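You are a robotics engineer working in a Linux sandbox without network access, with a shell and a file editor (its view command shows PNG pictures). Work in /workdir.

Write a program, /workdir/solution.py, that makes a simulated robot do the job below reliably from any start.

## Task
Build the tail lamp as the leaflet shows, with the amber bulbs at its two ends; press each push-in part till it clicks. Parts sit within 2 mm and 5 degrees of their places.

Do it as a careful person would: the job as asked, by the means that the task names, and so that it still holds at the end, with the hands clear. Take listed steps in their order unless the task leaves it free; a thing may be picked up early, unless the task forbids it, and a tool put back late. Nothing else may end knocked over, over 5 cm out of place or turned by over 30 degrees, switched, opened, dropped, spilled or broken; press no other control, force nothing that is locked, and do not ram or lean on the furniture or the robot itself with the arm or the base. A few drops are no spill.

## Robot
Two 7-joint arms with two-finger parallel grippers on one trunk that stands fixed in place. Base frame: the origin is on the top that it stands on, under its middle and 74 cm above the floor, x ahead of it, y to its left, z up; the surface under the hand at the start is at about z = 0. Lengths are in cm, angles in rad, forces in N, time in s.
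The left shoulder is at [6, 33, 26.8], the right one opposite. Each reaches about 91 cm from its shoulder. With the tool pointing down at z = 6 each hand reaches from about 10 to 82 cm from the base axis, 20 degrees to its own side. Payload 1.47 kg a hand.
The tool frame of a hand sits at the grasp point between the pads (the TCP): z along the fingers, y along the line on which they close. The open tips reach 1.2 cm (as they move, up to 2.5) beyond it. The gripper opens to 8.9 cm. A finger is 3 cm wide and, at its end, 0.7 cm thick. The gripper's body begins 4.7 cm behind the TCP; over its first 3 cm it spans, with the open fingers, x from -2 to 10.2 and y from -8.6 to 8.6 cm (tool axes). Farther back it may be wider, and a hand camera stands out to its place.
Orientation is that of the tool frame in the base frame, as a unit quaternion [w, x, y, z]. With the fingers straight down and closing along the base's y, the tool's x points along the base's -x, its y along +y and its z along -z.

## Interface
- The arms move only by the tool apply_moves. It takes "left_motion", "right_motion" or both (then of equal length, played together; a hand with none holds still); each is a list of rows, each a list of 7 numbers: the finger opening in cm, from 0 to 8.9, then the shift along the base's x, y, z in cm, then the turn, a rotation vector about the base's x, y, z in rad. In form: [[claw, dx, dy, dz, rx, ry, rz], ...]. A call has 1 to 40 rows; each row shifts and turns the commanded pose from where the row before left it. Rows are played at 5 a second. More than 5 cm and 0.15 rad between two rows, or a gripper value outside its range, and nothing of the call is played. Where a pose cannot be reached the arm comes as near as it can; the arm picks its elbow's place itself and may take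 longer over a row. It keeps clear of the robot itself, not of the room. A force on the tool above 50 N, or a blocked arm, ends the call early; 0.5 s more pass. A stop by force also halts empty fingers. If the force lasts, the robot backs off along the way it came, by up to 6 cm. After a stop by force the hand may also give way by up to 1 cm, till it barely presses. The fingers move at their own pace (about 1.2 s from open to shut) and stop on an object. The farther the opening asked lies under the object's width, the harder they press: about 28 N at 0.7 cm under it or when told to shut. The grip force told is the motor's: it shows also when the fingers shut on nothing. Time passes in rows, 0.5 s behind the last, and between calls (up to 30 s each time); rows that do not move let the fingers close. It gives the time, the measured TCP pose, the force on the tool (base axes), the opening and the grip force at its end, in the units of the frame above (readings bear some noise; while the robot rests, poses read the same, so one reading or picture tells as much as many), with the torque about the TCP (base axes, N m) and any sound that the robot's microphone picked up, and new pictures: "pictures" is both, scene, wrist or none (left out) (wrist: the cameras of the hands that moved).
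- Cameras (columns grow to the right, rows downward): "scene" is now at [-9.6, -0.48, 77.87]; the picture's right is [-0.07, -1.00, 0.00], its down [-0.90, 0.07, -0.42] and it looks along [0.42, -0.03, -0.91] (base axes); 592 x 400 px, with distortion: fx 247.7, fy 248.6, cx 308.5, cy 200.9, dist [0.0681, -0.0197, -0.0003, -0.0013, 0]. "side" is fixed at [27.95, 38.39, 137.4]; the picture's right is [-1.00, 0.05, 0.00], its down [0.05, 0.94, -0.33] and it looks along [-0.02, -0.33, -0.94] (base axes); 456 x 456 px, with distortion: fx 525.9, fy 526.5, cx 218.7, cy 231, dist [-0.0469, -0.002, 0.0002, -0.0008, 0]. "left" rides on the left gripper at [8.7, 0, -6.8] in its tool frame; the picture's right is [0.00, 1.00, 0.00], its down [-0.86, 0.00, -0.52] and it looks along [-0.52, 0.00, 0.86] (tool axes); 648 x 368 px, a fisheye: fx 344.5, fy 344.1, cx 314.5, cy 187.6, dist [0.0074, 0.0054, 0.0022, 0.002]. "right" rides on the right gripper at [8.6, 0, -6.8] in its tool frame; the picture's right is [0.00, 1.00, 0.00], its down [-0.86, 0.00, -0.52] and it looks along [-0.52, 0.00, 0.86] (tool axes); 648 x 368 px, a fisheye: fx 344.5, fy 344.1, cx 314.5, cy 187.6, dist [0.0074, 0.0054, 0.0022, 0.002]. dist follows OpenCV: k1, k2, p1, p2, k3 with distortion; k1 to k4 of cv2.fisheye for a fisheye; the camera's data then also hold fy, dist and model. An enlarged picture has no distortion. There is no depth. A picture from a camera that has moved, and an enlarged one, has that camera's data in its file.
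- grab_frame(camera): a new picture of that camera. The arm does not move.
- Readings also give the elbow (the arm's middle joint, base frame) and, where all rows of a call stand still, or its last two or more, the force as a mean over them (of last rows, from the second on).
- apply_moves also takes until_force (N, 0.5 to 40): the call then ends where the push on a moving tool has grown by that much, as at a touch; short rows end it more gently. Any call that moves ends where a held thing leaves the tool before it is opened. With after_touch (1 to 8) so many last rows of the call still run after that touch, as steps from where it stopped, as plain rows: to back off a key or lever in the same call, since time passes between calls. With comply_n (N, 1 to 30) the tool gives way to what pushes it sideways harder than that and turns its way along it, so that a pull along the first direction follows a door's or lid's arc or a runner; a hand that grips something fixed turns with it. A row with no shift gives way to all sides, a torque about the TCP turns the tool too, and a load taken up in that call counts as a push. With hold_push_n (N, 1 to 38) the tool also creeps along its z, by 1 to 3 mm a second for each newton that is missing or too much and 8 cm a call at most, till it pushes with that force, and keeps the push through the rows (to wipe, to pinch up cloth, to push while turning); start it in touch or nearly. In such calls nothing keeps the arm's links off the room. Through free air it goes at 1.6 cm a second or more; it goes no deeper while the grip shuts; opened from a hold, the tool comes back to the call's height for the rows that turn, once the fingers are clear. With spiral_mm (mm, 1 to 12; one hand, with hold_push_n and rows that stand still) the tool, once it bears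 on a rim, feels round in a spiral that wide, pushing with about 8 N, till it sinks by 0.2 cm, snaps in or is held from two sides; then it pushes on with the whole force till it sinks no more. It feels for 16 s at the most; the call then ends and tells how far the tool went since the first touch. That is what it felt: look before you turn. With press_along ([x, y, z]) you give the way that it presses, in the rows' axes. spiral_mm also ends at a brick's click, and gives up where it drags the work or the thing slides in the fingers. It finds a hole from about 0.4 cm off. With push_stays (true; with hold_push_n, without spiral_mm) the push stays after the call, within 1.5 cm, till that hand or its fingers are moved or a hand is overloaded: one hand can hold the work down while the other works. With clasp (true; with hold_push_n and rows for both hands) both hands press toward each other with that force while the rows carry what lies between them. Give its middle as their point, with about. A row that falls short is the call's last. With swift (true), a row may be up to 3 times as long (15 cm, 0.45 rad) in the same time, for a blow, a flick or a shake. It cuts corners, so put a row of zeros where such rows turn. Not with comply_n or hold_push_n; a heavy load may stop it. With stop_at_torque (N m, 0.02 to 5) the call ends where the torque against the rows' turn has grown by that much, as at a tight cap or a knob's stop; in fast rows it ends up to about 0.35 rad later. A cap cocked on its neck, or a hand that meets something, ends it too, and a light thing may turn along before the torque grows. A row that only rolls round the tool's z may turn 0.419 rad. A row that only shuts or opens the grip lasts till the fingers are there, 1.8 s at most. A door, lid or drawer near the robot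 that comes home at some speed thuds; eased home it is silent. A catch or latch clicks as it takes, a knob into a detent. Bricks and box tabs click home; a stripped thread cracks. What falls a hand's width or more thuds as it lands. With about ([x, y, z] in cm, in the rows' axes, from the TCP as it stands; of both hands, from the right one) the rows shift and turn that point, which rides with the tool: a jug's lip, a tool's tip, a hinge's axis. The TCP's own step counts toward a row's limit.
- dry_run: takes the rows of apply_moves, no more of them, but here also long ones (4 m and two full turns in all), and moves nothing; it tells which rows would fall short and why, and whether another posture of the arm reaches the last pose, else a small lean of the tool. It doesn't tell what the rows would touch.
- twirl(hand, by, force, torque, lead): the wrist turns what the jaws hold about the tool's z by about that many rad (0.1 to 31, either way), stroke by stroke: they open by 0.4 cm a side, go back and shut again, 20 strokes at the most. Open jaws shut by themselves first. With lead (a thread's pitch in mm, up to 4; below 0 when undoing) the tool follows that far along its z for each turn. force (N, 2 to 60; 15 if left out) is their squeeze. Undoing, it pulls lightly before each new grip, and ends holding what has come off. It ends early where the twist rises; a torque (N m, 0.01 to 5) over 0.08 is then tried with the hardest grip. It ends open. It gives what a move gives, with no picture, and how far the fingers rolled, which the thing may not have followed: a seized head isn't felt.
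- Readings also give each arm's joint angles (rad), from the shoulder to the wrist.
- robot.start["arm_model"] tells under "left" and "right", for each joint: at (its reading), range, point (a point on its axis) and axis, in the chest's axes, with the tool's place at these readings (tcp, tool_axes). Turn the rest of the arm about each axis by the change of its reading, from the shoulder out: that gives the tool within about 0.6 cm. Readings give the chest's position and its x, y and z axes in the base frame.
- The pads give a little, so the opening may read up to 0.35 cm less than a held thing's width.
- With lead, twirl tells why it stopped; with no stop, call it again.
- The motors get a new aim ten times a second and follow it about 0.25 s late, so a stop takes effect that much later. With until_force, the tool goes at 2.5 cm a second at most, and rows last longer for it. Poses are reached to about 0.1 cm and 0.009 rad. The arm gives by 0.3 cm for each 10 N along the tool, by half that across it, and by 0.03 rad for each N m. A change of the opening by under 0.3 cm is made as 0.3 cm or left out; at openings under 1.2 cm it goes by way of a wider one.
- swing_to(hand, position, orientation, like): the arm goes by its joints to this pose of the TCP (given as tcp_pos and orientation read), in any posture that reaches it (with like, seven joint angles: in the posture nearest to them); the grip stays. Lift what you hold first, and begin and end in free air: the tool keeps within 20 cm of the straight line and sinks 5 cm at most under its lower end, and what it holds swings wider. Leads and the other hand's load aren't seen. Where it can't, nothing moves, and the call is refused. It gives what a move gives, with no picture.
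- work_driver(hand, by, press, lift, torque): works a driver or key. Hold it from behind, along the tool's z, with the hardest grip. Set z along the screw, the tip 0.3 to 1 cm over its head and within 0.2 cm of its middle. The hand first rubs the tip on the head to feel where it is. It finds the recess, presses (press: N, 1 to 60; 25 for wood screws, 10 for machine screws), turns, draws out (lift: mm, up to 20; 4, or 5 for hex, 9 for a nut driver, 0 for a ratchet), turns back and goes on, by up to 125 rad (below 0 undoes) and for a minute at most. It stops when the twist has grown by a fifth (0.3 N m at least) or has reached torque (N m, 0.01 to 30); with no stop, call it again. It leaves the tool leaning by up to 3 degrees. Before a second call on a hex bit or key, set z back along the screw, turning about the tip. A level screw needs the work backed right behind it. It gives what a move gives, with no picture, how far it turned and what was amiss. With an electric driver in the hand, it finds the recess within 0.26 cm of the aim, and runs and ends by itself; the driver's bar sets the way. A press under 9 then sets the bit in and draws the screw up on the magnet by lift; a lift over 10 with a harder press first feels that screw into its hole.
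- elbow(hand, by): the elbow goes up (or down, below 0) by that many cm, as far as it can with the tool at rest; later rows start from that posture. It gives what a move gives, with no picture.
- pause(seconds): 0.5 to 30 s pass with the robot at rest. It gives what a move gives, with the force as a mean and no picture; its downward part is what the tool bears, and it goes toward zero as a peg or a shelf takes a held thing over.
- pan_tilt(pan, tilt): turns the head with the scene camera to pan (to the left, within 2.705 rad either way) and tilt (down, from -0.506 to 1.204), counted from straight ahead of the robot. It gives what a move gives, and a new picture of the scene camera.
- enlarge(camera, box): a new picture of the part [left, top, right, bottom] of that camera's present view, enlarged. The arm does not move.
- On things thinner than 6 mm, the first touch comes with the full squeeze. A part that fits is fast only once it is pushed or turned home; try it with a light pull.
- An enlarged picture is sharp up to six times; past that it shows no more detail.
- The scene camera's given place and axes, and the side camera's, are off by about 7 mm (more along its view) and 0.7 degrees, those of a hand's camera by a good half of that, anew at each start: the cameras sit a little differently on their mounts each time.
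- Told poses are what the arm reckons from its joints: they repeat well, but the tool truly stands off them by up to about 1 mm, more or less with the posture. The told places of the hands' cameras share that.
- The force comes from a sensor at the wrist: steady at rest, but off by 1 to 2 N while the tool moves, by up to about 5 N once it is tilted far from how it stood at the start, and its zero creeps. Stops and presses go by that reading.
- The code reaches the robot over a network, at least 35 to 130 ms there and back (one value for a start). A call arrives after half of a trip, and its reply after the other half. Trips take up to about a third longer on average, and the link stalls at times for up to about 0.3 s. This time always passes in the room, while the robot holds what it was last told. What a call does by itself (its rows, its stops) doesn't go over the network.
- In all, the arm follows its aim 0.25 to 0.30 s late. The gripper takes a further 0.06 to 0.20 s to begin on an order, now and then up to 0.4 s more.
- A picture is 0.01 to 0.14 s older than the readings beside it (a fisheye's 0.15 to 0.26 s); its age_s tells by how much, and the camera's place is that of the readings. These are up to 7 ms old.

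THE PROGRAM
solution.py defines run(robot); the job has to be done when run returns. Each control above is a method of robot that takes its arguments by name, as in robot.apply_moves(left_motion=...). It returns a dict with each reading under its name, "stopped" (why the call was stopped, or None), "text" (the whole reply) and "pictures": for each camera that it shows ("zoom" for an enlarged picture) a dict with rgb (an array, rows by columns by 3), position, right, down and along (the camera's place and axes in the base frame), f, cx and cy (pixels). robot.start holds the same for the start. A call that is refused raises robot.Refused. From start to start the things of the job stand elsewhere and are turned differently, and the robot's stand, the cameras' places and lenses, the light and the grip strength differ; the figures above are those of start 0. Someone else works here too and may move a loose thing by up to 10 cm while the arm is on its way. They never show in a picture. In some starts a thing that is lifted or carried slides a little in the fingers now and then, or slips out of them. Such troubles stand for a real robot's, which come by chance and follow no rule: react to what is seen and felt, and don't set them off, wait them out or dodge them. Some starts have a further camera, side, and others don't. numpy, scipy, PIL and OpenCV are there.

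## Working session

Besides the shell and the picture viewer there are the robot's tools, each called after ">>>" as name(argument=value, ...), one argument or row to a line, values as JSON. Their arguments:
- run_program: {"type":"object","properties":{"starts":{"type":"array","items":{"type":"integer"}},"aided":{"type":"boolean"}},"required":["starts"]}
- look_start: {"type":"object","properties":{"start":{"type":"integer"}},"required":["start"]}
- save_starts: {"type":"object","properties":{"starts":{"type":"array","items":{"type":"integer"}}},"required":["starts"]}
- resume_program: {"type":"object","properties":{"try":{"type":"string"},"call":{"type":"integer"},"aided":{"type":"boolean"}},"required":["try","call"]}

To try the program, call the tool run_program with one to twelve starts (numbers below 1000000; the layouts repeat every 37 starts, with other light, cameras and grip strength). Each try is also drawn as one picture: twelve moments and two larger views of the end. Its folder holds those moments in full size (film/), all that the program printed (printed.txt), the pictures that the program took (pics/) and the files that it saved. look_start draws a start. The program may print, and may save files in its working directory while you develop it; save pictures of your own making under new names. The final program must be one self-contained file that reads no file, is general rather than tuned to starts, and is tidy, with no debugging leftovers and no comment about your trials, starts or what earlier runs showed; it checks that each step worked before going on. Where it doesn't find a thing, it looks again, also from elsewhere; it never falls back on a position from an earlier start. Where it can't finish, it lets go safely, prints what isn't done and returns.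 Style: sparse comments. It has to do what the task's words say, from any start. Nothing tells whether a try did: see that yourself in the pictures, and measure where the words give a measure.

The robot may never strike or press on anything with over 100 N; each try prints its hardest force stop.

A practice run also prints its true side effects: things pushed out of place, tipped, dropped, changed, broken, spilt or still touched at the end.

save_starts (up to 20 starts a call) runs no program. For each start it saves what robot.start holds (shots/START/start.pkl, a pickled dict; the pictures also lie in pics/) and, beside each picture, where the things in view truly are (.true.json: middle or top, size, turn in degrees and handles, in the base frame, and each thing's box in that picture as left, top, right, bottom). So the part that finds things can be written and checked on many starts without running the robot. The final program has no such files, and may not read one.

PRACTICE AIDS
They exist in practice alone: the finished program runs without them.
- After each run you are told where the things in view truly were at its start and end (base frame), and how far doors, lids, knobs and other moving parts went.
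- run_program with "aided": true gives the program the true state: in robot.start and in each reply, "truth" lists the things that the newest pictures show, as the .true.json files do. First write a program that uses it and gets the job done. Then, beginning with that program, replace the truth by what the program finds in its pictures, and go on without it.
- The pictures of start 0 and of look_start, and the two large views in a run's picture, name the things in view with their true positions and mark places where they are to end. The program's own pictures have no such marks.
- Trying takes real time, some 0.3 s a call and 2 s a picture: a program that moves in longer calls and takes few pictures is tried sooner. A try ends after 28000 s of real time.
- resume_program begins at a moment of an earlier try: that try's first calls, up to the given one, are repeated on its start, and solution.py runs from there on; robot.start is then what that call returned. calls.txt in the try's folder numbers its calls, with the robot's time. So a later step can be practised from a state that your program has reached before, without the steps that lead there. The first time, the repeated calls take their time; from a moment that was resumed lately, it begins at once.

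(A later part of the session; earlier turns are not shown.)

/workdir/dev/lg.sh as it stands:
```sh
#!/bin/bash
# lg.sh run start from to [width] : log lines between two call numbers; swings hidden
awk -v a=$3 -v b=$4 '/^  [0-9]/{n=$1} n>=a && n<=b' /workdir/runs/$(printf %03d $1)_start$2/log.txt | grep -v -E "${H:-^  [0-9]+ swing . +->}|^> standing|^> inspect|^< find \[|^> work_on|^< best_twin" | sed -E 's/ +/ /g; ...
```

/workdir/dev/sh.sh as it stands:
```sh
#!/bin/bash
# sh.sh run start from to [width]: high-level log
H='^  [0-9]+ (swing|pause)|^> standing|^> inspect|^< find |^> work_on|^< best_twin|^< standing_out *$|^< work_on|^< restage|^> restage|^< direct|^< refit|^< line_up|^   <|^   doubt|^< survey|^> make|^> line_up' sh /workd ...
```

```bash
cd /workdir; grep -n "small lens" runs/035_start192/log.txt | head -40 | cut -c1-200; sh dev/sh.sh 35 192 330 440 | cut -c1-200 | head -120
```

```text
14:> survey [ 33. -29.   1.] 40 [indicator lens red lens small lens round reflector relay]
24:< find [V10 V11 V12 V13] small lens = [<small lens [ 40.45 -41.93   1.25] t90 y162 s0.65> <small lens [ 45.65 -22.01   6.4 ] t92 y99 s0.18> <small lens [ 46.69 -26.22   5.78] t85 y99 s0.13>] 0.55/0
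32:   <small lens [ 40.45 -41.93   1.25] t90 y162 s0.65>
53:   <small lens [ 40.45 -41.93   1.25] t90 y162 s0.65>
489:> work_on small lens {[ 0.   -5.3   2.85] t0 y0}
490:> inspect <small lens [ 40.45 -41.93   1.25] t90 y162 s0.65>
495:< find [V90 V91 V92] small lens = [<small lens [ 40.39 -42.     1.34] t90 y163 s0.72>] 0.60/0.93 0.5s
497:< inspect  = [right [V90 V91 V92]] <small lens [ 40.39 -42.     1.34] t90 y163 s0.65> 1.1s
498:> standing_out <small lens [ 40.39 -42.     1.34] t90 y163 s0.65> {[ 0.   -5.3   2.85] t0 y0} [V90 V91 V92]
499:< direct <small lens [ 40.39 -42.     1.34] t90 y163 s0.65> {[27.56  6.2   2.85] t0 y161} = None  0.4s
500:< direct <small lens [ 40.39 -42.     1.34] t90 y163 s0.65> {[27.56  6.2   2.85] t0 y161} = None  0.3s
501:> restage right <small lens [ 40.39 -42.     1.34] t90 y163 s0.65> {[ 0.   -5.3   2.85] t0 y0}
502:< direct <small lens [ 24.9  -13.35   2.1 ] t90 y120 s1.00> {[27.56  6.2   2.85] t0 y161} = None  0.3s
503:< direct <small lens [ 24.9  -13.35   2.1 ] t90 y120 s1.00> {[27.56  6.2   2.85] t0 y161} = None  0.3s
504:< direct <small lens [ 34.95 -47.1    2.1 ] t90 y90 s1.00> {[27.56  6.2   2.85] t0 y161} = None  0.2s
505:< direct <small lens [ 34.95 -47.1    2.1 ] t90 y90 s1.00> {[27.56  6.2   2.85] t0 y161} = None  0.2s
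506:< direct <small lens [ 27.9  -48.15   2.1 ] t90 y30 s1.00> {[27.56  6.2   2.85] t0 y161} = None  0.2s
507:< direct <small lens [ 48.9  -44.85   2.1 ] t90 y90 s1.00> {[27.56  6.2   2.85] t0 y161} = None  0.2s
508:< direct <small lens [ 48.9  -44.85   2.1 ] t90 y90 s1.00> {[27.56  6.2   2.85] t0 y161} = None  0.3s
509:< direct <small lens [ 24.9  -13.35   2.1 ] t90 y180 s1.00> {[27.56  6.2   2.85] t0 y161} = None  0.2s
510:< direct <small lens [31.5  13.95  2.1 ] t90 y60 s1.00> {[27.56  6.2   2.85] t0 y161} = None  0.2s
511:< direct <small lens [33.75 49.05  2.1 ] t90 y120 s1.00> {[27.56  6.2   2.85] t0 y161} = None  0.2s
512:< direct <small lens [33.75 49.05  2.1 ] t90 y120 s1.00> {[27.56  6.2   2.85] t0 y161} = None  0.2s
513:> pick right <small lens [ 40.39 -42.     1.34] t90 y163 s0.65> {[-0.   -1.48  1.5 ] t90 y-90} 4.20
526:> work_on small lens {[ 0.   -5.3   2.85] t0 y0}
527:> inspect <small lens [ 42.   -46.09   1.48] t90 y90 s1.00>
533:< find [V93 V94 V95] small lens = [<small lens [ 42.06 -46.05   1.33] t90 y90 s0.68>] 0.53/0.93 0.5s
535:< inspect  = [right [V93 V94 V95]] <small lens [ 42.06 -46.05   1.33] t90 y90 s1.00> 1.2s
536:> standing_out <small lens [ 42.06 -46.05   1.33] t90 y90 s1.00> {[ 0.   -5.3   2.85] t0 y0} [V93 V94 V95]
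537:< direct <small lens [ 42.06 -46.05   1.33] t90 y90 s1.00> {[27.56  6.2   2.85] t0 y161} = None  0.2s
538:< direct <small lens [ 42.06 -46.05   1.33] t90 y90 s1.00> {[27.56  6.2   2.85] t0 y161} = None  0.2s
539:> restage right <small lens [ 42.06 -46.05   1.33] t90 y90 s1.00> {[ 0.   -5.3   2.85] t0 y0}
540:< direct <small lens [ 24.9  -13.35   2.1 ] t90 y150 s1.00> {[27.56  6.2   2.85] t0 y161} = None  0.2s
541:< direct <small lens [ 24.9  -13.35   2.1 ] t90 y150 s1.00> {[27.56  6.2   2.85] t0 y161} = None  0.2s
542:< direct <small lens [ 34.95 -47.1    2.1 ] t90 y90 s1.00> {[27.56  6.2   2.85] t0 y161} = None  0.2s
543:< direct <small lens [ 34.95 -47.1    2.1 ] t90 y90 s1.00> {[27.56  6.2   2.85] t0 y161} = None  0.2s
544:< direct <small lens [ 27.9  -48.15   2.1 ] t90 y30 s1.00> {[27.56  6.2   2.85] t0 y161} = None  0.2s
545:< direct <small lens [ 48.9  -44.85   2.1 ] t90 y90 s1.00> {[27.56  6.2   2.85] t0 y161} = None  0.3s
546:< direct <small lens [ 48.9  -44.85   2.1 ] t90 y90 s1.00> {[27.56  6.2   2.85] t0 y161} = None  0.2s
547:< direct <small lens [ 24.9  -13.35   2.1 ] t90 y90 s1.00> {[27.56  6.2   2.85] t0 y161} = None  0.3s
held V78 = <indicator lens [0.2 0.01 1.16] t180 y-180 s0.71> moved [-0.01 0.01 0.01] [0 0 0]
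> insert right {[-9.3 0 2.85] t0 y0}
held V79 = <indicator lens [0.2 0.01 1.16] t180 y-180 s0.71> moved [0 0 0] [0 0 0]
 338 r [0.02 -0.05 -5.65]  -> [34.57 -1.7 6.35] t0 w5.80 g22 STOP touch 
 339 r [0 0 0] hold_push_n=16.5 -> [34.58 -1.67 6.32] t0 w5.80 g21 
 340 r [0 0 0] hold_push_n=30 -> [34.53 -1.72 5.84] t0 w5.80 g22 HEARD snap 
< insert = True
insp V80 <indicator lens [33.22 -35.71 3.2 ] t1 y116 s0.47>
> pick right <indicator lens [33.22 -35.71 3.2 ] t1 y116 s0.47> {[0 0 3.43] t180 y-0} 5.80
 355 r [0 0 -6.79]  -> [33.18 -35.69 4.4 ] t1 w6.48 g0 
held V83 = <indicator lens [-0.01 0.01 1.24] t180 y-0 s0.75> moved [0 0.01 0.01] [0 0 0]
> insert right {[9.3 0 2.85] t0 y0}
held V84 = <indicator lens [-0.01 0.01 1.24] t180 y-0 s0.75> moved [0 0 0] [0 0 0]
 364 r [0.03 -0.02 -6.34]  -> [17.09 4.23 6.45] t0 w5.80 g22 STOP touch 
 365 r [0 0 0] hold_push_n=16.5 -> [17.08 4.24 6.42] t0 w5.80 g22 
 366 r [0 0 0] hold_push_n=30 -> [17.07 4.17 5.85] t0 w5.80 g22 HEARD snap 
< insert = True
insp V85 <red lens [41.39 -24.11 3.14] t0 y99 s0.46>
> pick right <red lens [41.39 -24.11 3.14] t0 y99 s0.46> {[0.2 0 3.43] t180 y180} 5.80
 381 r [-0.01 0 -6.83]  -> [41.32 -23.91 4.36] t0 w6.48 g0 
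held V88 = <red lens [0.16 0 1.23] t180 y180 s0.64> moved [-0.06 0 0.01] [0 -0.01 0 ]
> insert right {[0 0 2.85] t0 y0}
held V89 = <red lens [0.16 0 1.23] t180 y180 s0.64> moved [0 0 0] [0 0 0]
 390 r [0.04 0.01 -6.38]  -> [25.83 1.19 6.84] t0 w5.80 g22 STOP touch 
 391 r [0 0 0] hold_push_n=8 spiral_mm=3 -> [25.81 1.15 6.36] t1 w5.80 g22 STOP it sank and bears again, or is held from two sides
 392 r [0 0 0] hold_push_n=16.5 -> [25.83 1.21 6.28] t1 w5.80 g21 
 393 r [0 0 0] hold_push_n=30 -> [25.81 1.19 5.82] t1 w5.80 g23 HEARD snap 
< insert = True
insp V90 <small lens [40.39 -42 1.34] t90 y163 s0.65>
> pick right <small lens [40.39 -42 1.34] t90 y163 s0.65> {[0 -1.48 1.5 ] t90 y-90} 4.20
 408 r [-0.02 0.01 -8.36]  -> [40.41 -41.91 2.8 ] t0 w4.87 g0 
> set_down right {[42.1 -46.05 3.58] t180 y-0}
 412 r [0 0 -8.45]  -> [42.07 -46.08 2.95] t0 w4.19 g23 
insp V93 <small lens [42.06 -46.05 1.33] t90 y90>
> pick right <small lens [42.06 -46.05 1.33] t90 y90> {[0 -1.48 1.5 ] t90 y-90} 4.20
 430 r [0 -0.01 -8.35]  -> [42.16 -46.04 2.75] t0 w4.87 g0 
> set_down right {[42.1 -46.05 3.58] t180 y-0}
 434 r [0 0 -8.42]  -> [42.08 -46.05 2.85] t0 w4.19 g22 
```

```bash
cd /workdir; cat src/h_job.py
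```

```text
# ---------------------------------------------------------------- the job

ALL_ROUND = np.radians(np.arange(-180, 180, 10))
TAPS = [(s * x, y) for x, ys in ((0.16, [0]), (0.08, [0.14, -0.14]), (0.32, [0]), (0.24, [0.14, -0.14])) for y in ys for s in (1, -1)]


class Job(Cell):
    @staticmethod
    def choose(arm, terrain, planning):
        """The arm to use and its plan. The other arm is asked only if this one has no good plan, or has had trouble."""
        plans = []
        for hand in (arm, arm.other):
            plan = planning(Planner(hand, terrain))
            if plan:
                plans.append((plan[0], hand, plan[1:]))
                if plan[0] < 5 and not arm.shunned:
                    break
        return min(plans, key=lambda p: p[0], default=(0, arm, None))[1:]

    def pick(self, arm, part, grasp, width):
        kind, T = part.kind, part.pose @ grasp
        self.use(arm).rise()
        arm.grip(width + 0.7)
        way = way_out(T)
        slow = max((move(part.pose, kind.shape.corners) @ way).max() - (move(T, arm.tips) @ way).min(), 0) + 0.6
        arm.hover(T, way, slow)
        if arm.descend(T, slow, way) > 0.35:
            raise Trouble(f"the fingers met something beside the {kind.name}", part.middle)
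        arm.grip(max(width - kind.squeeze, 0))
        if not width - 0.45 < arm.width < width + 0.3 or not arm.squeezing:
            arm.grip(max(width, arm.width) + 0.7)
            raise Trouble(f"the fingers missed the {kind.name}", part.middle)
        self.loose.remove(part)
        held = inv(arm.tool) @ part.pose
        held[1, 3] -= move(held, kind.shape.middle)[1]
        arm.part, arm.span = Part(kind, held, 0.7), arm.width
        arm.rise()

    def study_hold(self, arm):
        """Measures how the part sits in the fingers, against the bare table."""
        arm.rise()
        terrain, part = self.terrain(), arm.part
        aim, radius = unit(move(inv(CAMERA), part.middle)), part.kind.shape.radius
        between = (arm.tool[:3, 3] + self.housing[:3, 3]) / 2
        for spot in terrain.spots(self.room, arm.side, between, min(1.5 * radius + 1, 6), 4):
            stands = Planner(arm, terrain).viewpoints(spot, 22, 1, aim)
            if stands:
                arm.swing(stands[0])
                break
        self.call("pause", seconds=0.5)
        found = find_held(self.picture(arm, move(arm.tool, part.middle), radius + 1), arm, True)
        if found.score < 0.2:
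            raise Trouble(f"the {part.kind.name} is not seen in the fingers")
        arm.part = found
        if hold_depth(found, arm.span) < 0.05:
            raise Trouble(f"the {part.kind.name} has slid to the fingertips")

    def set_down(self, arm, T):
        arm.hover(T)
        arm.descend(shifted(T, -0.6 * Z), 1.6)
        self.loose.append(arm.release(1.0))
        arm.rise()

    def stagings(self, arm, terrain, kind, slopes):
        """Ways in which a part may lie on open stretches of the table, with its top toward the arm first."""
        near = arm.tool[:3, 3] if arm.part else (ZONES[arm.side] + move(self.housing, Z)) / 2
        spots = terrain.spots(self.room, arm.side, near, kind.shape.radius + 2.5, 10)
        for slope in slopes:
            shares = 6 if 0 < slope < 3 else 1
            for some, share in product((spots[:5], spots[5:]), range(shares)):
                for spot in some:
                    ends = resting(kind, spot, slope)
                    toward = ends[:, :3, 2] @ unit((SHOULDER[arm.side] - spot) * (1, 1, 0))
                    yield np.array_split(ends[np.argsort(-toward)], shares)[share]

    def put_aside(self, arm):
        """Lays the held part on the bare table, as nearly as it rests by itself."""
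        part, terrain = arm.part, self.terrain()
        level = pose(R=turn(Z * (part.yaw if part.kind.round else np.round(part.yaw * 4 / TAU) * TAU / 4)))
        planner = Planner(arm, terrain)
        for raised in (0, 0.5):
            for ends in self.stagings(arm, terrain, part.kind, part.kind.rests + (0, 0.5, 1.0, 1.5, 2.2, np.pi)):
                tools = pose(Z * raised) @ ends @ level @ inv(part.pose)
                plan = planner.place(tools, arm.span)
                if plan:
                    self.set_down(arm, tools[plan[1]])
                    return
        raise Trouble(f"there is no room to put the {part.kind.name} down")

    def restage(self, arm, part, seat=None):
        """Moves a part to where it can be taken for its seat, or at least stands it up further; tells whether there is a way."""
        kind, terrain = part.kind, self.terrain(part)
        slopes = [s for s in (*kind.rests, np.pi) if -0.35 < tilt(part.pose) - s < 1.8] or kind.rests[:1]
        present = [s for s in (*kind.rests[1:], np.pi) if abs(tilt(part.pose) - s) < 0.5][:1]

        def leads_on(planner, staged):
            steeper = [s for s in kind.rests if 0.1 < tilt(staged.pose) - s < 1.8]
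            return (any(planner.carry(staged, resting(kind, staged.middle * (1, 1, 0), s), ALL_ROUND) for s in steeper)
                    or planner.direct(staged, self.housing @ seat))

        def staging(planner, slopes, makeshift):
            plans, next_planners = [], (planner, Planner(planner.arm.other, terrain))
            for ends in self.stagings(planner.arm, terrain, kind, slopes):
                plan = planner.carry(part, ends, ALL_ROUND, makeshift=makeshift)
                if plan:
                    useful = seat is None or any(leads_on(p, Part(kind, plan[3])) for p in next_planners)
                    plans.append((plan[0] + 2 * tilt(plan[3]) + (0 if useful else self.random.uniform(20, 25)), *plan[1:]))
                    if sum(1 if p[0] < 20 else 0.08 for p in plans) > 2.5:
                        break
            return min(plans, key=lambda p: p[0], default=None)

        arm, plan = self.choose(arm, terrain, lambda planner: staging(planner, slopes, False))
        if not plan and kind.end:
            arm, plan = self.choose(arm, terrain, lambda planner: staging(planner, present, True))
        if plan:
            grasp, width, end = plan
            self.pick(arm, part, grasp, width)
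            self.set_down(arm, end @ grasp)
            self.loose[-1].tries = part.tries
        return bool(plan)

    def shove(self, arm, part):
        """Pushes a part into the open with the fingertips; tells whether there is a way."""
        terrain = self.terrain()
        arm, plan = self.choose(arm, self.terrain(part), lambda planner: planner.shove(part, terrain))
        if plan:
            T, push, on_top = plan
            self.use(arm).rise()
            arm.grip(0)
            arm.hover(T)
            end = shifted(T, -0.5 * Z * on_top)
            if bool(arm.descend(end, part.top - move(end, Z * fingertip(0))[2] + 1)) != on_top:
                raise Trouble(f"the {part.kind.name} does not lie as it was seen", part.middle)
            options = dict(hold_push_n=4, press_along=[0, 0, -1], comply_n=6) if on_top else dict(until_force=5)
            arm.rows(steps(T, shifted(T, push), 0.2, 30) + [REST], **options)
            part.pose = shifted(part.pose, 0.75 * (arm.tool - T)[:3, 3] * (1, 1, 0))
            arm.shunned.append(T)
            arm.rise()
        return bool(plan)

    def make_room(self, arm, part):
        """By turns, forgets what was taken to stand round a part, or gets it away from what keeps the fingers from it."""
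        def apart(other):
            return norm(other.middle - part.middle) - other.kind.shape.radius - part.kind.shape.radius

        if part.tries % 2:
            reach = part.kind.shape.radius + 2
            patch = patch_of(part.middle[:2] - reach, part.middle[:2] + reach)[0]
            self.relief[patch] = np.minimum(self.relief[patch], TRAY_TOP)
            self.doubtful = [other for other in self.doubtful if apart(other) > 3]
            return
        if self.shove(arm, part):
            return
        for other in sorted((p for p in self.loose if p is not part and apart(p) < 5), key=apart)[:3]:
            if self.restage(self.inspect(other)[0], other):
                return
        raise Trouble(f"the fingers find no way to the {part.kind.name}")

    def line_up(self, arm, seat, twist):
        """Brings the held part over its seat, by what the camera shows of both.

        Gives the tool's pose with the part home, and whether the fingers have room to go that far."""
        kind, lost = arm.part.kind, False
        for attempt in range(6):
            planner = Planner(arm, self.terrain(), 0.25)
            ends = seat @ (about_z(2, twist) if kind.marks else about_z(24, arm.part.yaw))
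            for short in np.array([0, 0.3, 0.55]) * kind.depth:
                tools = pose(Z * short) @ self.housing @ ends @ inv(arm.part.pose)
                plan = planner.place(tools, arm.span)
                if plan:
                    break
            else:
                raise Trouble(f"the {kind.name} cannot be fitted as it is held")
            k = plan[1]
            arm.hover(tools[k])
            self.call("pause", seconds=0.5)
            view = self.picture(arm, (move(self.housing, seat[:3, 3]) + move(arm.tool, arm.part.middle)) / 2, kind.shape.radius + 6)
            if attempt < 2 and find_held(view, arm, False) is not arm.part:
                self.study_hold(arm)
                continue
            covered = [(kind.shape, arm.tool @ arm.part.pose)] + [p.thing for p in self.parts]
            seen, score = refit_housing([view.without(covered, 0.1)], self.housing, seat[:3, 3])
            if score < 0.25 and not lost:
                self.refind_housing(arm)
                lost = True
                continue
            seen = seen if score > 0.25 else self.housing
            self.housing, T = flat_on_table(seen), seen @ ends[k] @ inv(arm.part.pose)
            error = difference(tools[k], shifted(T, Z * short))
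            if norm(error[:3]) < 0.4 and norm(error[3:]) < 0.06:
                return T, not short
        raise Trouble(f"the {kind.name} does not line up with its seat")

    def clicked(self, kind, heard):
        """Whether the part has clicked home since that many sounds were heard. Cups and collars do not click."""
        return kind not in (CUP, COLLAR) and self.sounds[heard:][-1:] == ["snap"]

    @staticmethod
    def tap_in(arm, T, inside):
        """Taps round the seat till a soft part sinks in; a spiral would wring it in the fingers."""
        across = unit(np.cross(T[:3, 1], Z))
        for x, y in TAPS:
            arm.rows([np.r_[0.35 * Z, 0, 0, 0], REST])
            arm.descend(shifted(T, x * across + y * np.cross(Z, across) - 0.4 * Z), arm.part.kind.depth + 0.6, pace=0.07)
            if arm.tool[2, 3] < inside:
                return

    def insert(self, arm, seat):
        """Sets the held part into its seat and lets go; tells whether it has clicked."""
        kind, heard = arm.part.kind, len(self.sounds)
        for twist in (0, 0.12, -0.12) if kind.round and kind.marks else (0, 0):
            T, roomy = self.line_up(arm, seat, twist)
            inside = T[2, 3] + min(0.5 * kind.depth, 0.45) + (0.05 if kind in (RELAY, GROMMET) else 0.16)
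            if not arm.descend(shifted(T, -0.55 * Z), max(kind.depth, 0 if kind.round else 1.8) + 1.05, pace=0.1):
                continue
            if arm.tool[2, 3] > inside and kind is GROMMET:
                self.tap_in(arm, T, inside)
            elif arm.tool[2, 3] > inside:
                arm.push(8, spiral_mm=3)
            if arm.tool[2, 3] < inside and (kind not in BULBS or norm((arm.tool - T)[:2, 3]) < 0.45):
                firm = roomy and T[2, 2] < -0.97 and kind not in (CUP, GROMMET, COLLAR)
                arm.push(kind.force if firm else 5, comply_n=2)
                arm.release()
                self.loose.append(Part(kind, self.housing @ seat))
                arm.rise()
                return self.clicked(kind, heard)
            self.study_hold(arm)
        raise Trouble(f"the {kind.name} does not find its seat")

    def press(self, arm, part, seat):
        """Presses a part with the shut fingers; tells whether it is home. One that should have clicked has to be looked at first."""
        kind = part.kind
        top, asides, heard = move(self.housing @ seat, Z * kind.height), (0, 0.4, -0.4, 0.8, -0.8), len(self.sounds)
        tools = np.concatenate([pose(top) @ about_z(24) @ pose(R=DOWN) @ pose((x, 0, 0.15 - fingertip(0))) for x in asides])
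        for _ in range(3):
            extra = 0.6 * np.repeat(np.square(asides), 24) + 0.1 * norm(tools[:, :3, 0] - arm.tool[:3, 0])
            arm, plan = self.choose(arm, self.terrain(), lambda planner: planner.place(pose(0.35 * Z) @ tools, 0, extra))
            if not plan:
                raise Trouble(f"the fingers find no way to press the {kind.name}")
            T = tools[plan[0]]
            self.use(arm).rise()
            arm.grip(0)
            arm.hover(T)
            touched = arm.descend(shifted(T, -0.5 * Z), kind.depth + 1.6)
            pressed = touched and arm.tool[2, 3] < T[2, 3] + 0.6 * min(kind.depth, 1) + 0.1 and arm.push(kind.force + 2, comply_n=2)
            over = arm.tool[2, 3] - T[2, 3]
            arm.rise()
            if self.clicked(kind, heard) or pressed or not touched:
                trusted, part.pressed = part.pressed or kind is COLLAR, True
                return self.clicked(kind, heard) or trusted and abs(over) < 0.3
            arm.shunned.append(T)
        return False

    def standing_out(self, part, seat, views):
        """How far a part that is in its seat stands out from home; None if it is not in its seat."""
        if norm(part.pose[:3, 3] - move(self.housing, seat[:3, 3])) > 1.5:
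            return None
        seen, score = refit_housing([view.without([part.thing], 0.1) for view in views], self.housing, seat[:3, 3])
        off = inv((seen if score > 0.15 else self.housing) @ seat) @ part.pose
        seated = norm(off[:2, 3]) < 0.3 and off[2, 3] < 0.6 * part.kind.depth and tilt(off) < 0.17
        return off[2, 3] + tilt(off) * part.kind.half.max() if seated else None

    def work_on(self, kind, seat):
        """One round of work toward filling a seat; tells whether it is filled."""
        if kind in self.dropped or not any(p.kind is kind for p in self.loose):
            self.search(kind)
        place = move(self.housing, seat[:3, 3])
        part = min((p for p in self.loose if p.kind is kind), key=lambda p: (norm(p.middle - place) > 4, p.tries, -p.score))
        part.tries += 1
        arm, views = self.inspect(part)
        proud, plan = self.standing_out(part, seat, views), None
        if proud is None or proud > 0.25 and part.pressed:
            arm, plan = self.choose(arm, self.terrain(part), lambda planner: planner.direct(part, self.housing @ seat))
        if plan:
            self.pick(arm, part, *plan[:2])
            self.study_hold(arm)
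            clicked, part = self.insert(arm, seat), self.loose[-1]
            home = clicked or kind is not CUP and self.press(arm, part, seat)
        elif proud is not None:
            part.pose = self.housing @ seat
            home = kind is CUP or self.press(arm, part, seat)
        else:
            if not self.restage(arm, part, seat):
                self.make_room(arm, part)
            return False
        if home:
            self.loose.remove(part)
        return home

    def free_hands(self):
        for arm in self.arms.values():
            try:
                arm.rise()
                if arm.part:
                    self.put_aside(arm)
            except Trouble as trouble:
                print(f"Putting a part down: {trouble}.")
                if arm.part:
                    for _ in range(8):
                        if arm.descend(shifted(arm.aim, -3 * Z), 3):
                            break
                    self.loose.append(arm.release())
                arm.rise()

    def recover(self, trouble):
        """Notes the pose that gave trouble, empties the hands and looks again at what has changed."""
        for arm in self.arms.values():
            arm.shunned, arm.goal = arm.shunned + [arm.goal] * (arm.goal is not None), None
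        for _ in range(2):
            try:
                self.free_hands()
                if trouble.place is not None:
                    self.survey(trouble.place, 30)
                return
            except Trouble as further:
                print(f"Recovering: {further}.")

    def persist(self, step, tries):
        for _ in range(tries):
            try:
                if step() is not False:
                    return True
            except Trouble as trouble:
                print(f"Trying again: {trouble}.")
                self.recover(trouble)
        return False

    def build(self):
        """Does the job, and returns what is left of it."""
        todo = [(kind, seat) for kind in LEAFLET_ORDER for seat in kind.seats]
        if not self.persist(self.get_bearings, 3):
            return todo
        for side in ("right", "left"):
            self.persist(lambda: self.survey(ZONES[side], 40, [k for k in LEAFLET_ORDER if k.side == side]), 2)
        while todo and self.persist(lambda: bool(self.work_on(*todo[0])), 20):
            self.fitted.append(Part(*todo.pop(0)))
            for arm in self.arms.values():
                arm.shunned, arm.goal = [], None
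        return todo


def run(robot):
    job = Job(robot)
    left = job.build()
    for arm in job.arms.values():
        job.persist(arm.park, 2)
    print("Not fitted: " + ", ".join(kind.name for kind, _ in left) + "." if left else "The tail lamp is built.")
```

```bash
cd /workdir; cat src/f_plan.py
```

```text
# ---------------------------------------------------------------- heights over the table, and grasps that keep clear of them

STEP, CORNER, CELLS = 0.15, np.array([0.0, -69.0]), (900, 500)
PLAN = np.stack(np.meshgrid(np.arange(CELLS[1]), np.arange(CELLS[0])), -1) * STEP + CORNER
TRAY_TOP = 0.9


def cell_of(points):
    return (np.asarray(points)[..., :2] - CORNER) / STEP


def patch_of(low, high):
    (i0, j0), (i1, j1) = np.clip([cell_of(low), cell_of(high) + 2], 0, CELLS[::-1]).astype(int)
    return np.s_[j0:j1, i0:i1], PLAN[j0:j1, i0:i1]


def widened(heights, by):
    return cv2.dilate(heights, cv2.getStructuringElement(cv2.MORPH_ELLIPSE, (2 * round(by / STEP) + 1,) * 2))


def carve(relief, views, middle, half):
    """Enters the trays and their wooden holders: what no view sees past."""
    patch, flat = patch_of(middle[:2] - half, middle[:2] + half)
    heights, viewers, below = 0, 0, None
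    for z, top in ((0.75, TRAY_TOP), (1.5, 1.8), (1.9, 2.1), (2.6, 2.9)):
        solid, count = np.ones(flat.shape[:2]), 0
        for view in views:
            pixels = view.project(np.dstack([flat, np.full(flat.shape[:2], z)]))
            image = 1 - view.map(green) if top == TRAY_TOP else np.maximum(view.map(wood), ramp(view.map(light), 4.0, 3.7))
            seen = view.sees(pixels)
            solid, count = np.minimum(solid, np.where(seen, sample(image, pixels), 1)), count + seen
        solid = cv2.morphologyEx(((solid > 0.5) & (count > 1)).astype(np.uint8), cv2.MORPH_OPEN, np.ones((3, 3)))
        if z > 2:  # The holders are flat-topped, so one that tapers here ends lower down.
            labels = cv2.connectedComponents(below)[1]
            solid *= (np.bincount(labels.ravel(), solid.ravel()) > 0.62 * np.bincount(labels.ravel()))[labels]
        heights, viewers, below = np.maximum(heights, top * solid), count if top == TRAY_TOP else viewers, solid
    relief[patch] = np.where(viewers > 2, heights, np.maximum(relief[patch], heights))


def stamp(heights, things):
    for shape, T in things:
        for solid in shape.solids:
            corners, planes = move(T, solid.corners), solid.planes @ inv(T)
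            patch, flat = patch_of(corners.min(0), corners.max(0))
            up = planes[:, 2] > -1e-3
            levels = -(flat @ planes[:, :2].T + planes[:, 3]) / np.where(up, np.maximum(planes[:, 2], 1e-3), planes[:, 2])
            top, bottom = levels[..., up].min(-1), levels[..., ~up].max(-1)
            heights[patch] = np.maximum(heights[patch], np.where(top >= bottom, top, 0))
    return heights


@cache
def finger_points(opening):
    edge = [(0.4, 0), (1.1, 0), (1.45, 0.15), (1.6, 0.5), (1.6, 1.2), (1.6, 2), (1.6, 3)]
    points = [(x, y, back) for x, back in edge for y in (0, 0.7)] + [(0.8, 1.25, back) for back in (0.7, 1.5, 2.4)]
    points += [(1.9, 0.3, 3.1), (1.9, 1.3, 3.1), (1.9, 2.2, 3.1), (0.5, 2.2, 3.1), (1.9, 3, 4.2), (0.5, 3, 4.2)]
    return np.array([(sx * x, sy * (opening / 2 + y), fingertip(opening) - back) for x, y, back in points for sx in (-1, 1) for sy in (-1, 1)])


PALM = BALLS[LINK == 3]
PALM = (PALM[:, None, 1:4] + PALM[:, None, 5:] * unit(np.mgrid[-1:2, -1:2, -1:2].reshape(3, -1).T)).reshape(-1, 3)


def way_out(tools):
    """The steepest way up along the pads."""
    up, across = uphill(tools[..., :3, 3]), tools[..., :3, 1]
    return unit(up - across * (up * across).sum(-1, keepdims=True))


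def gap_of_hand(tools, opening):
    fingers = [(0, s * (opening / 2 + out), fingertip(opening) - back, 1.0) for s in (-1, 1) for out, back in ((-0.2, 0.9), (0.05, 1.9))]
    hand = np.vstack([fingers, GUARD[GUARD[:, 0] == 3, 1:]])
    return gap_to_robot(placed(tools, hand[:, :3]), hand[:, 3]).min(1)


def placed(tools, points):
    return points @ tools[:, :3, :3].transpose(0, 2, 1) + tools[:, None, :3, 3]


class Terrain:
    def __init__(self, heights):
        self.heights = heights
        self.near, self.wide, self.far = (widened(heights, by) for by in (0.15, 0.45, 1.2))

    def cost(self, tools, *openings):
        """For each tool pose and the way to it: nothing where the hand is well clear, a little where it is close, infinite where it touches."""
        flat, cost = tools.reshape(-1, 4, 4), np.full(tools.shape[:-2], np.inf)
        left = np.flatnonzero((flat[:, 2, 2] < -0.33) & (np.abs(flat[:, 2, 1]) < 0.65))
        fingers = np.vstack([finger_points(opening) for opening in openings])
        ends = fingers[fingers[:, 2] > fingers[:, 2].max() - 0.6]
        for points, heights, need in ((ends[::3], self.near, 0.14), (fingers, self.near, 0.14), (PALM, self.far, 0.5)):
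            left = left[self.gap(flat[left], points, heights) > need]
        for back in (0, 1.2, 2.6):
            backed = poses(flat[left, :3, :3], flat[left, :3, 3] + back * way_out(flat[left]))
            left = left[(self.gap(backed, ends, self.near) > 0.14) & (gap_of_hand(backed, max(openings)) > 0)]
        cost.flat[left] = (0.5 * ramp(self.gap(flat[left], fingers, self.wide), 0.35, 0) + 1.5 * flat[left, 2, 1] ** 2
                           + 3 * ramp(gap_of_hand(flat[left], max(openings)), 0.35, 0))
        return cost

    @staticmethod
    def gap(tools, points, heights):
        places = placed(tools, points)
        return (places[..., 2] - sample(heights, cell_of(places))).min(1)

    def space(self, room, level=0.1):
        """For each cell, how far the table is free all round it above that level."""
        x, y = np.moveaxis(PLAN, -1, 0)
        bare = (self.heights < level) & (x > 1) & (x < room.back - 3) & (y > room.right + 3) & (y < room.left - 2)
        return cv2.distanceTransform(bare.astype(np.uint8), cv2.DIST_L2, 5) * STEP

    def spots(self, room, side, near, need, count):
        """Middles of open stretches of the table that this arm reaches well."""
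        space = self.space(room)
        radius = norm(PLAN - SHOULDER[side][:2])
        liking = np.minimum(space, need + 2) - 0.06 * norm(PLAN - near[:2]) - 0.4 * np.maximum(np.abs(radius - 40) - 14, 0)
        liking -= 3 * np.maximum(need - space, 0) + 0.3 * np.maximum(np.abs(PLAN[..., 0] - 36) - 12, 0)
        found = []
        for _ in range(count):
            k = np.unravel_index(liking.argmax(), liking.shape)
            found.append(np.r_[PLAN[k], 0])
            liking[norm(PLAN - PLAN[k]) < 7] = -np.inf
        return found


def poses(R, position=(0, 0, 0)):
    T = np.zeros(R.shape[:-2] + (4, 4))
    T[..., :3, :3], T[..., :3, 3], T[..., 3, 3] = R, position, 1
    return T


def about_z(n, start=0.0):
    return poses(spin(2, start + np.arange(n) * TAU / n))


def depth_in_pad(points, tip):
    corner = np.stack([np.abs(points[..., 0]) - 1.0, points[..., 2] - tip + 0.5], -1)
    return 0.5 - norm(np.maximum(corner, 0)) - np.minimum(corner.max(-1), 0)


def hold_depth(part, opening):
    """How far the pads reach over the part that they hold."""
    kind = part.kind
    half = np.zeros(2) if kind.round else kind.half
    body = np.array(list(product(*np.linspace(np.r_[-half, kind.low], np.r_[half, kind.top], 9).T)))
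    return depth_in_pad(move(part.pose, body), fingertip(opening)).max()


def grasps(part, pitches, makeshift):
    """For each pair of faces: their turns about the part's axis, their distance, and poses of the tool on them, the firmest first.

    A makeshift grasp takes a lying part between its ends, and one that stands on its head by the head."""
    kind, headlong = part.kind, tilt(part.pose) > 2.6
    by_stem, endwise = kind.stem and headlong and not makeshift, makeshift and not headlong
    half, low, top = kind.stem if by_stem else (kind.half, kind.low, kind.top)
    if kind.round:
        turns = about_z(24, np.arctan2(part.pose[2, 1], part.pose[2, 0]))
        faces = [(turns, 2 * half[0], pose(Z * (low + top) / 2), 0.0, (top - low) / 2)]
    else:
        faces = [(about_z(2, k * TAU / 4), 2 * half[1 - k], pose(Z * (low + top) / 2), half[k], (top - low) / 2) for k in (0, 1) if half[1 - k] < 3.8]
    if endwise:
        faces = [(turns, kind.height, pose(Z * kind.height / 2, turn(X * s * TAU / 4)), kind.end, kind.end) for s in (-1, 1)]
        pitches = np.array([-0.5, 0, 0.5]) + TAU / 4
    for turns, width, middle, across, long in faces:
        depths = (0.3, 0.4, 0.5, 0.6, 0.72, 0.85, 1.0, 1.15, 1.3, 1.5) if kind.round else (1.0, 1.4, 1.8, 2.2, 2.8, 3.4)
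        depths = [depth for depth in depths if by_stem or depth >= kind.bite]
        pitch, depth, aside = (a.ravel() for a in np.meshgrid(pitches, depths, np.arange(-1.6, 1.7, 0.2)))
        tip, R = fingertip(width), DOWN @ spin(1, pitch)
        beyond = depth - long * np.abs(np.cos(pitch)) - across * np.abs(np.sin(pitch))
        origin = -np.einsum("nij,nj->ni", R, np.c_[aside, 0 * aside, tip - beyond])
        face = np.array([(x, 0, z) for x in np.unique(np.linspace(-across, across, 15)) for z in np.linspace(-long, long, 15)])
        firm = ramp(depth_in_pad((face - origin[:, None]) @ R, tip), 0, 0.3).mean(1) * 2 * long * max(across, 1)
        if by_stem or part.sheathed:  # Under the fingers is the head, or a holder that the head hides.
            bar = Z * (long if by_stem else -long - 0.06) + np.outer(np.linspace(-1, 1, 15), 1.1 * X)
            firm *= depth_in_pad((bar - origin[:, None]) @ R, tip).max(1) < 0
        cost = 0.6 / (firm + 0.1) + 0.25 * aside ** 2 + 1.5 * np.minimum(wrap(pitch - kind.pitch) ** 2, 1) * (not endwise)
        order = np.argsort(cost)
        order = order[firm[order] > 0.12 + 0.18 * endwise]
        yield turns, width, middle @ poses(R[order], origin[order]), cost[order]


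def resting(kind, spot, slope):
    """Poses in which the part lies on the spot at that slope, its y level."""
    found = []
    for R in [turn(Y * s) for s in {slope, -slope}]:
        corners = (kind.shape.corners - kind.shape.middle) @ R.T
        found.append(pose(spot - Z * corners[:, 2].min()) @ about_z(12) @ pose(-R @ kind.shape.middle, R))
    return np.concatenate(found)


class Planner:
    """Chooses tool poses for one arm that are clear of the terrain and within its reach."""

    def __init__(self, arm, terrain, margin=0.6):
        self.arm, self.terrain, self.margin, self.known = arm, terrain, margin, {}

    def reach(self, T):
        key = (*np.round(T[:3, 3]), *np.round(T[:3, :3].ravel(), 2))
            errors = [difference(T, other) for other in self.arm.shunned]
            shunned = sum(np.exp(-(norm(e[:3]) / 2.5) ** 2 - (norm(e[3:]) / 0.5) ** 2) for e in errors)
            over = self.arm.above(shifted(T, 2.5 * way_out(T)), 1.0)
            self.known[key] = 0.08 * self.arm.posture(over, T, margin=self.margin)[1] + 1.5 * shunned

    def taking(self, tools, width):
        key = hash(tools.tobytes())
            self.known[key] = self.terrain.cost(tools, width, width + 0.7) + 0.8 * np.arccos(np.clip(-tools[..., 2, 2], -1, 1)) ** 2

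    def place(self, tools, width, extra=0.0):
        """The cost and the number of the best of these tool poses, or None."""
        costs, best = self.terrain.cost(tools, width, width + 0.6) + extra, (np.inf, None)
        for k in np.argsort(costs):
            if costs[k] >= best[0]:
                break
            best = min(best, (costs[k] + self.reach(tools[k]), k), key=lambda b: b[0])
        return best if np.isfinite(best[0]) else None

    def carry(self, part, ends, pitches, keyed=False, makeshift=False):
        """A grasp that serves where the part lies and at one of the ends: the tool's pose in the part's frame, the width, the end."""
        plans = []
        for turns, width, styles, costs in grasps(part, pitches, makeshift):
            goals = ends @ turns if keyed else ends
            for first in range(0, len(styles), 60):
                chunk = styles[first:first + 60]
                picks = (part.pose @ turns)[:, None] @ chunk
                taking = self.taking(picks, width)
                usable = np.flatnonzero(np.isfinite(taking).any(0))
                if not len(usable):
                    continue
                puts = goals[:, None] @ chunk[usable]
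                putting = self.terrain.cost(puts, width, width + 0.6)
                total = taking[:, usable, None].transpose(1, 0, 2) + putting.T[:, None] + costs[first + usable, None, None]
                if keyed:
                    total[:, np.subtract.outer(*[np.arange(len(turns))] * 2) % (len(turns) // 2) > 0] = np.inf
                plan, finite = (np.inf,), np.argwhere(np.isfinite(total))
                for s, a, b in finite[np.argsort(total[np.isfinite(total)])]:
                    if total[s, a, b] + 0.2 >= plan[0]:
                        break
                    cost = total[s, a, b] + self.reach(picks[a, usable[s]])
                    if cost < plan[0] and cost + self.reach(puts[b, s]) < plan[0]:
                        plan = (cost + self.reach(puts[b, s]), turns[a] @ chunk[usable[s]], width, goals[b] @ inv(turns[a]))
                if len(plan) > 1:
                    plans.append(plan)
                if plans and min(p[0] for p in plans) < costs[min(first + 60, len(costs) - 1)] + 1.2:
                    break
        return min(plans, key=lambda p: p[0], default=None)

    def direct(self, part, seat):
        """A grasp with which the part goes straight to its seat: all the way in if that can be, else far enough to be let go."""
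        kind, plans = part.kind, []
        ends = seat if kind.marks else seat @ about_z(24)
        slant = min(kind.slant + 10 * max(part.tries - 3, 0), 50)
        for short, penalty in ((-0.2, 0), (0.25 * kind.depth, 0.6)):
            plan = self.carry(part, pose(Z * short) @ ends, np.radians(np.arange(-slant, slant + 1, 10)), bool(kind.marks))
            if plan:
                plans.append((plan[0] + penalty, *plan[1:]))
        return min(plans, key=lambda p: p[0], default=None)

    def escapes(self, part):
        """The steps by which a part can slide toward the open, each with the room that it gains."""
        corners = move(part.pose, part.kind.shape.corners)
        space = np.minimum(self.terrain.space(self.arm.cell.room, corners[:, 2].min() + 0.35), 4)
        for way in ring(1, 0, n=24):
            path = np.outer(np.arange(0, 3.1, 0.25), way)
            places = corners + path[:, None]
            sunk = np.maximum(sample(self.terrain.heights, cell_of(places)) - places[..., 2] - 0.2, 0).mean(1)
            gains = np.minimum(sample(space, cell_of(places)), gap_to_robot(places + 3 * Z, 0)).mean(1) - 20 * np.maximum.accumulate(sunk)
            k = 3 + gains[3:].argmax()
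            if gains[k] > gains[0] - 0.1:
                yield path[k], gains[k] - gains[0] + self.arm.cell.random.uniform(0, 0.2)

    def shove(self, part, start):
        """Where the shut fingers are set, beside a part or on it, and the step that takes it toward the open. start has the part on it."""
        corners, choices = move(part.pose, part.kind.shape.corners), []
        crest = corners[corners[:, 2] > part.top - 0.04].mean(0)
        foot = np.r_[part.middle[:2], corners[:, 2].min() + 0.3]
        for step, gain in self.escapes(part):
            way = unit(step)
            for quarter, lean in product(about_z(4)[:, :3, :3], [0 * Z, *ring(0.35, 0, n=8), *ring(0.62, 0, n=8)]):
                R = turn(lean) @ quarter @ np.c_[way, np.cross(Z, way), Z] @ DOWN
                tips = finger_points(0) @ R.T
                lowest = np.r_[tips[tips[:, 2] < tips[:, 2].min() + 0.2, :2].mean(0), tips[:, 2].min()]
                choices.append((pose(crest - lowest, R), way * min(norm(step), 2), 0.8 + 2 * norm(lean) - 2 * gain, True))
                ahead = (foot + tips - lowest)[:, None] - corners[::3]
                meeting = (np.abs(ahead @ np.cross(Z, way)) < 0.45) & (ahead[..., 2] < 0)
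                if meeting.any():
                    behind = foot - way * ((ahead[meeting] @ way).max() + 0.5)
                    choices.append((pose(behind - lowest, R), step + 0.6 * way, norm(lean) - 2 * gain, False))
        if not choices:
            return None
        tools, pushes, costs, on_top = map(np.array, zip(*choices))
        costs += sum(self.terrain.cost(poses(tools[:, :3, :3], tools[:, :3, 3] + share * pushes), 0) for share in (0.3, 0.65, 1))
        plan = self.place(tools, 0, costs + np.where(on_top, 0, start.cost(tools, 0)) + 4)
        return plan and (plan[0], tools[plan[1]], pushes[plan[1]], on_top[plan[1]])

    def viewpoints(self, target, distance, count, aim=Z, slant=0.0):
        """Postures from which the hand's camera has the target in the direction aim, from as many sides as may be."""
        arm, choices = self.arm, []
        inward = unit(min((place - target for place in SHOULDER.values()), key=norm) * (1, 1, 0))
        for lean, bearing in ((0, 0), (0.3, 0), (-0.3, 0), (0.55, 0), (0.4, 1.3), (0.4, -1.3)):
            for R in about_z(12):
                camera = turn(turn(Z * bearing) @ np.cross(inward, Z) * lean) @ R[:3, :3] @ DOWN @ turn(Y * -slant) @ CAMERA[:3, :3]
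                way = camera @ aim
                if way[2] < -0.35:
                    T = pose(target - distance * way, camera) @ inv(CAMERA)
                    T = shifted(T, way / way[2] * (arm.above(T, 0.4)[2, 3] - T[2, 3]))
                    sight = target - np.outer(np.linspace(2, 14, 25), way)
                    blind = (sample(self.terrain.heights, cell_of(sight)) > sight[:, 2]).any()
                    choices.append([T, way, 0.3 * abs(lean) + 0.4 * blind, None])
        enough = 1.9 * np.arcsin(np.sin(0.54 + slant) * np.sin(np.pi / max(count, 3)))
        chosen = []
        while choices and len(chosen) < count:
            apart = [min([enough] + [np.arccos(min(c[1] @ d[1], 1)) for d in chosen]) - c[2] for c in choices]
            turned = [0 if chosen else 0.05 * norm(rotvec(c[0][:3, :3] @ arm.tool[:3, :3].T)) for c in choices]
            choice = choices.pop(int(np.argmax(np.subtract(apart, turned))))
            if choice[3] is not None:
                chosen.append(choice)
                continue
            choice[3], cost = arm.posture(choice[0], margin=0.5)
            if choice[3] is not None and arm.gaps(choice[3], True).min() > 0.2:
                choice[2] += 0.03 * cost
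                choices.append(choice)
        return sorted((c[3] for c in chosen), key=lambda q: q[6] * -np.sign(arm.joints[6]))
```

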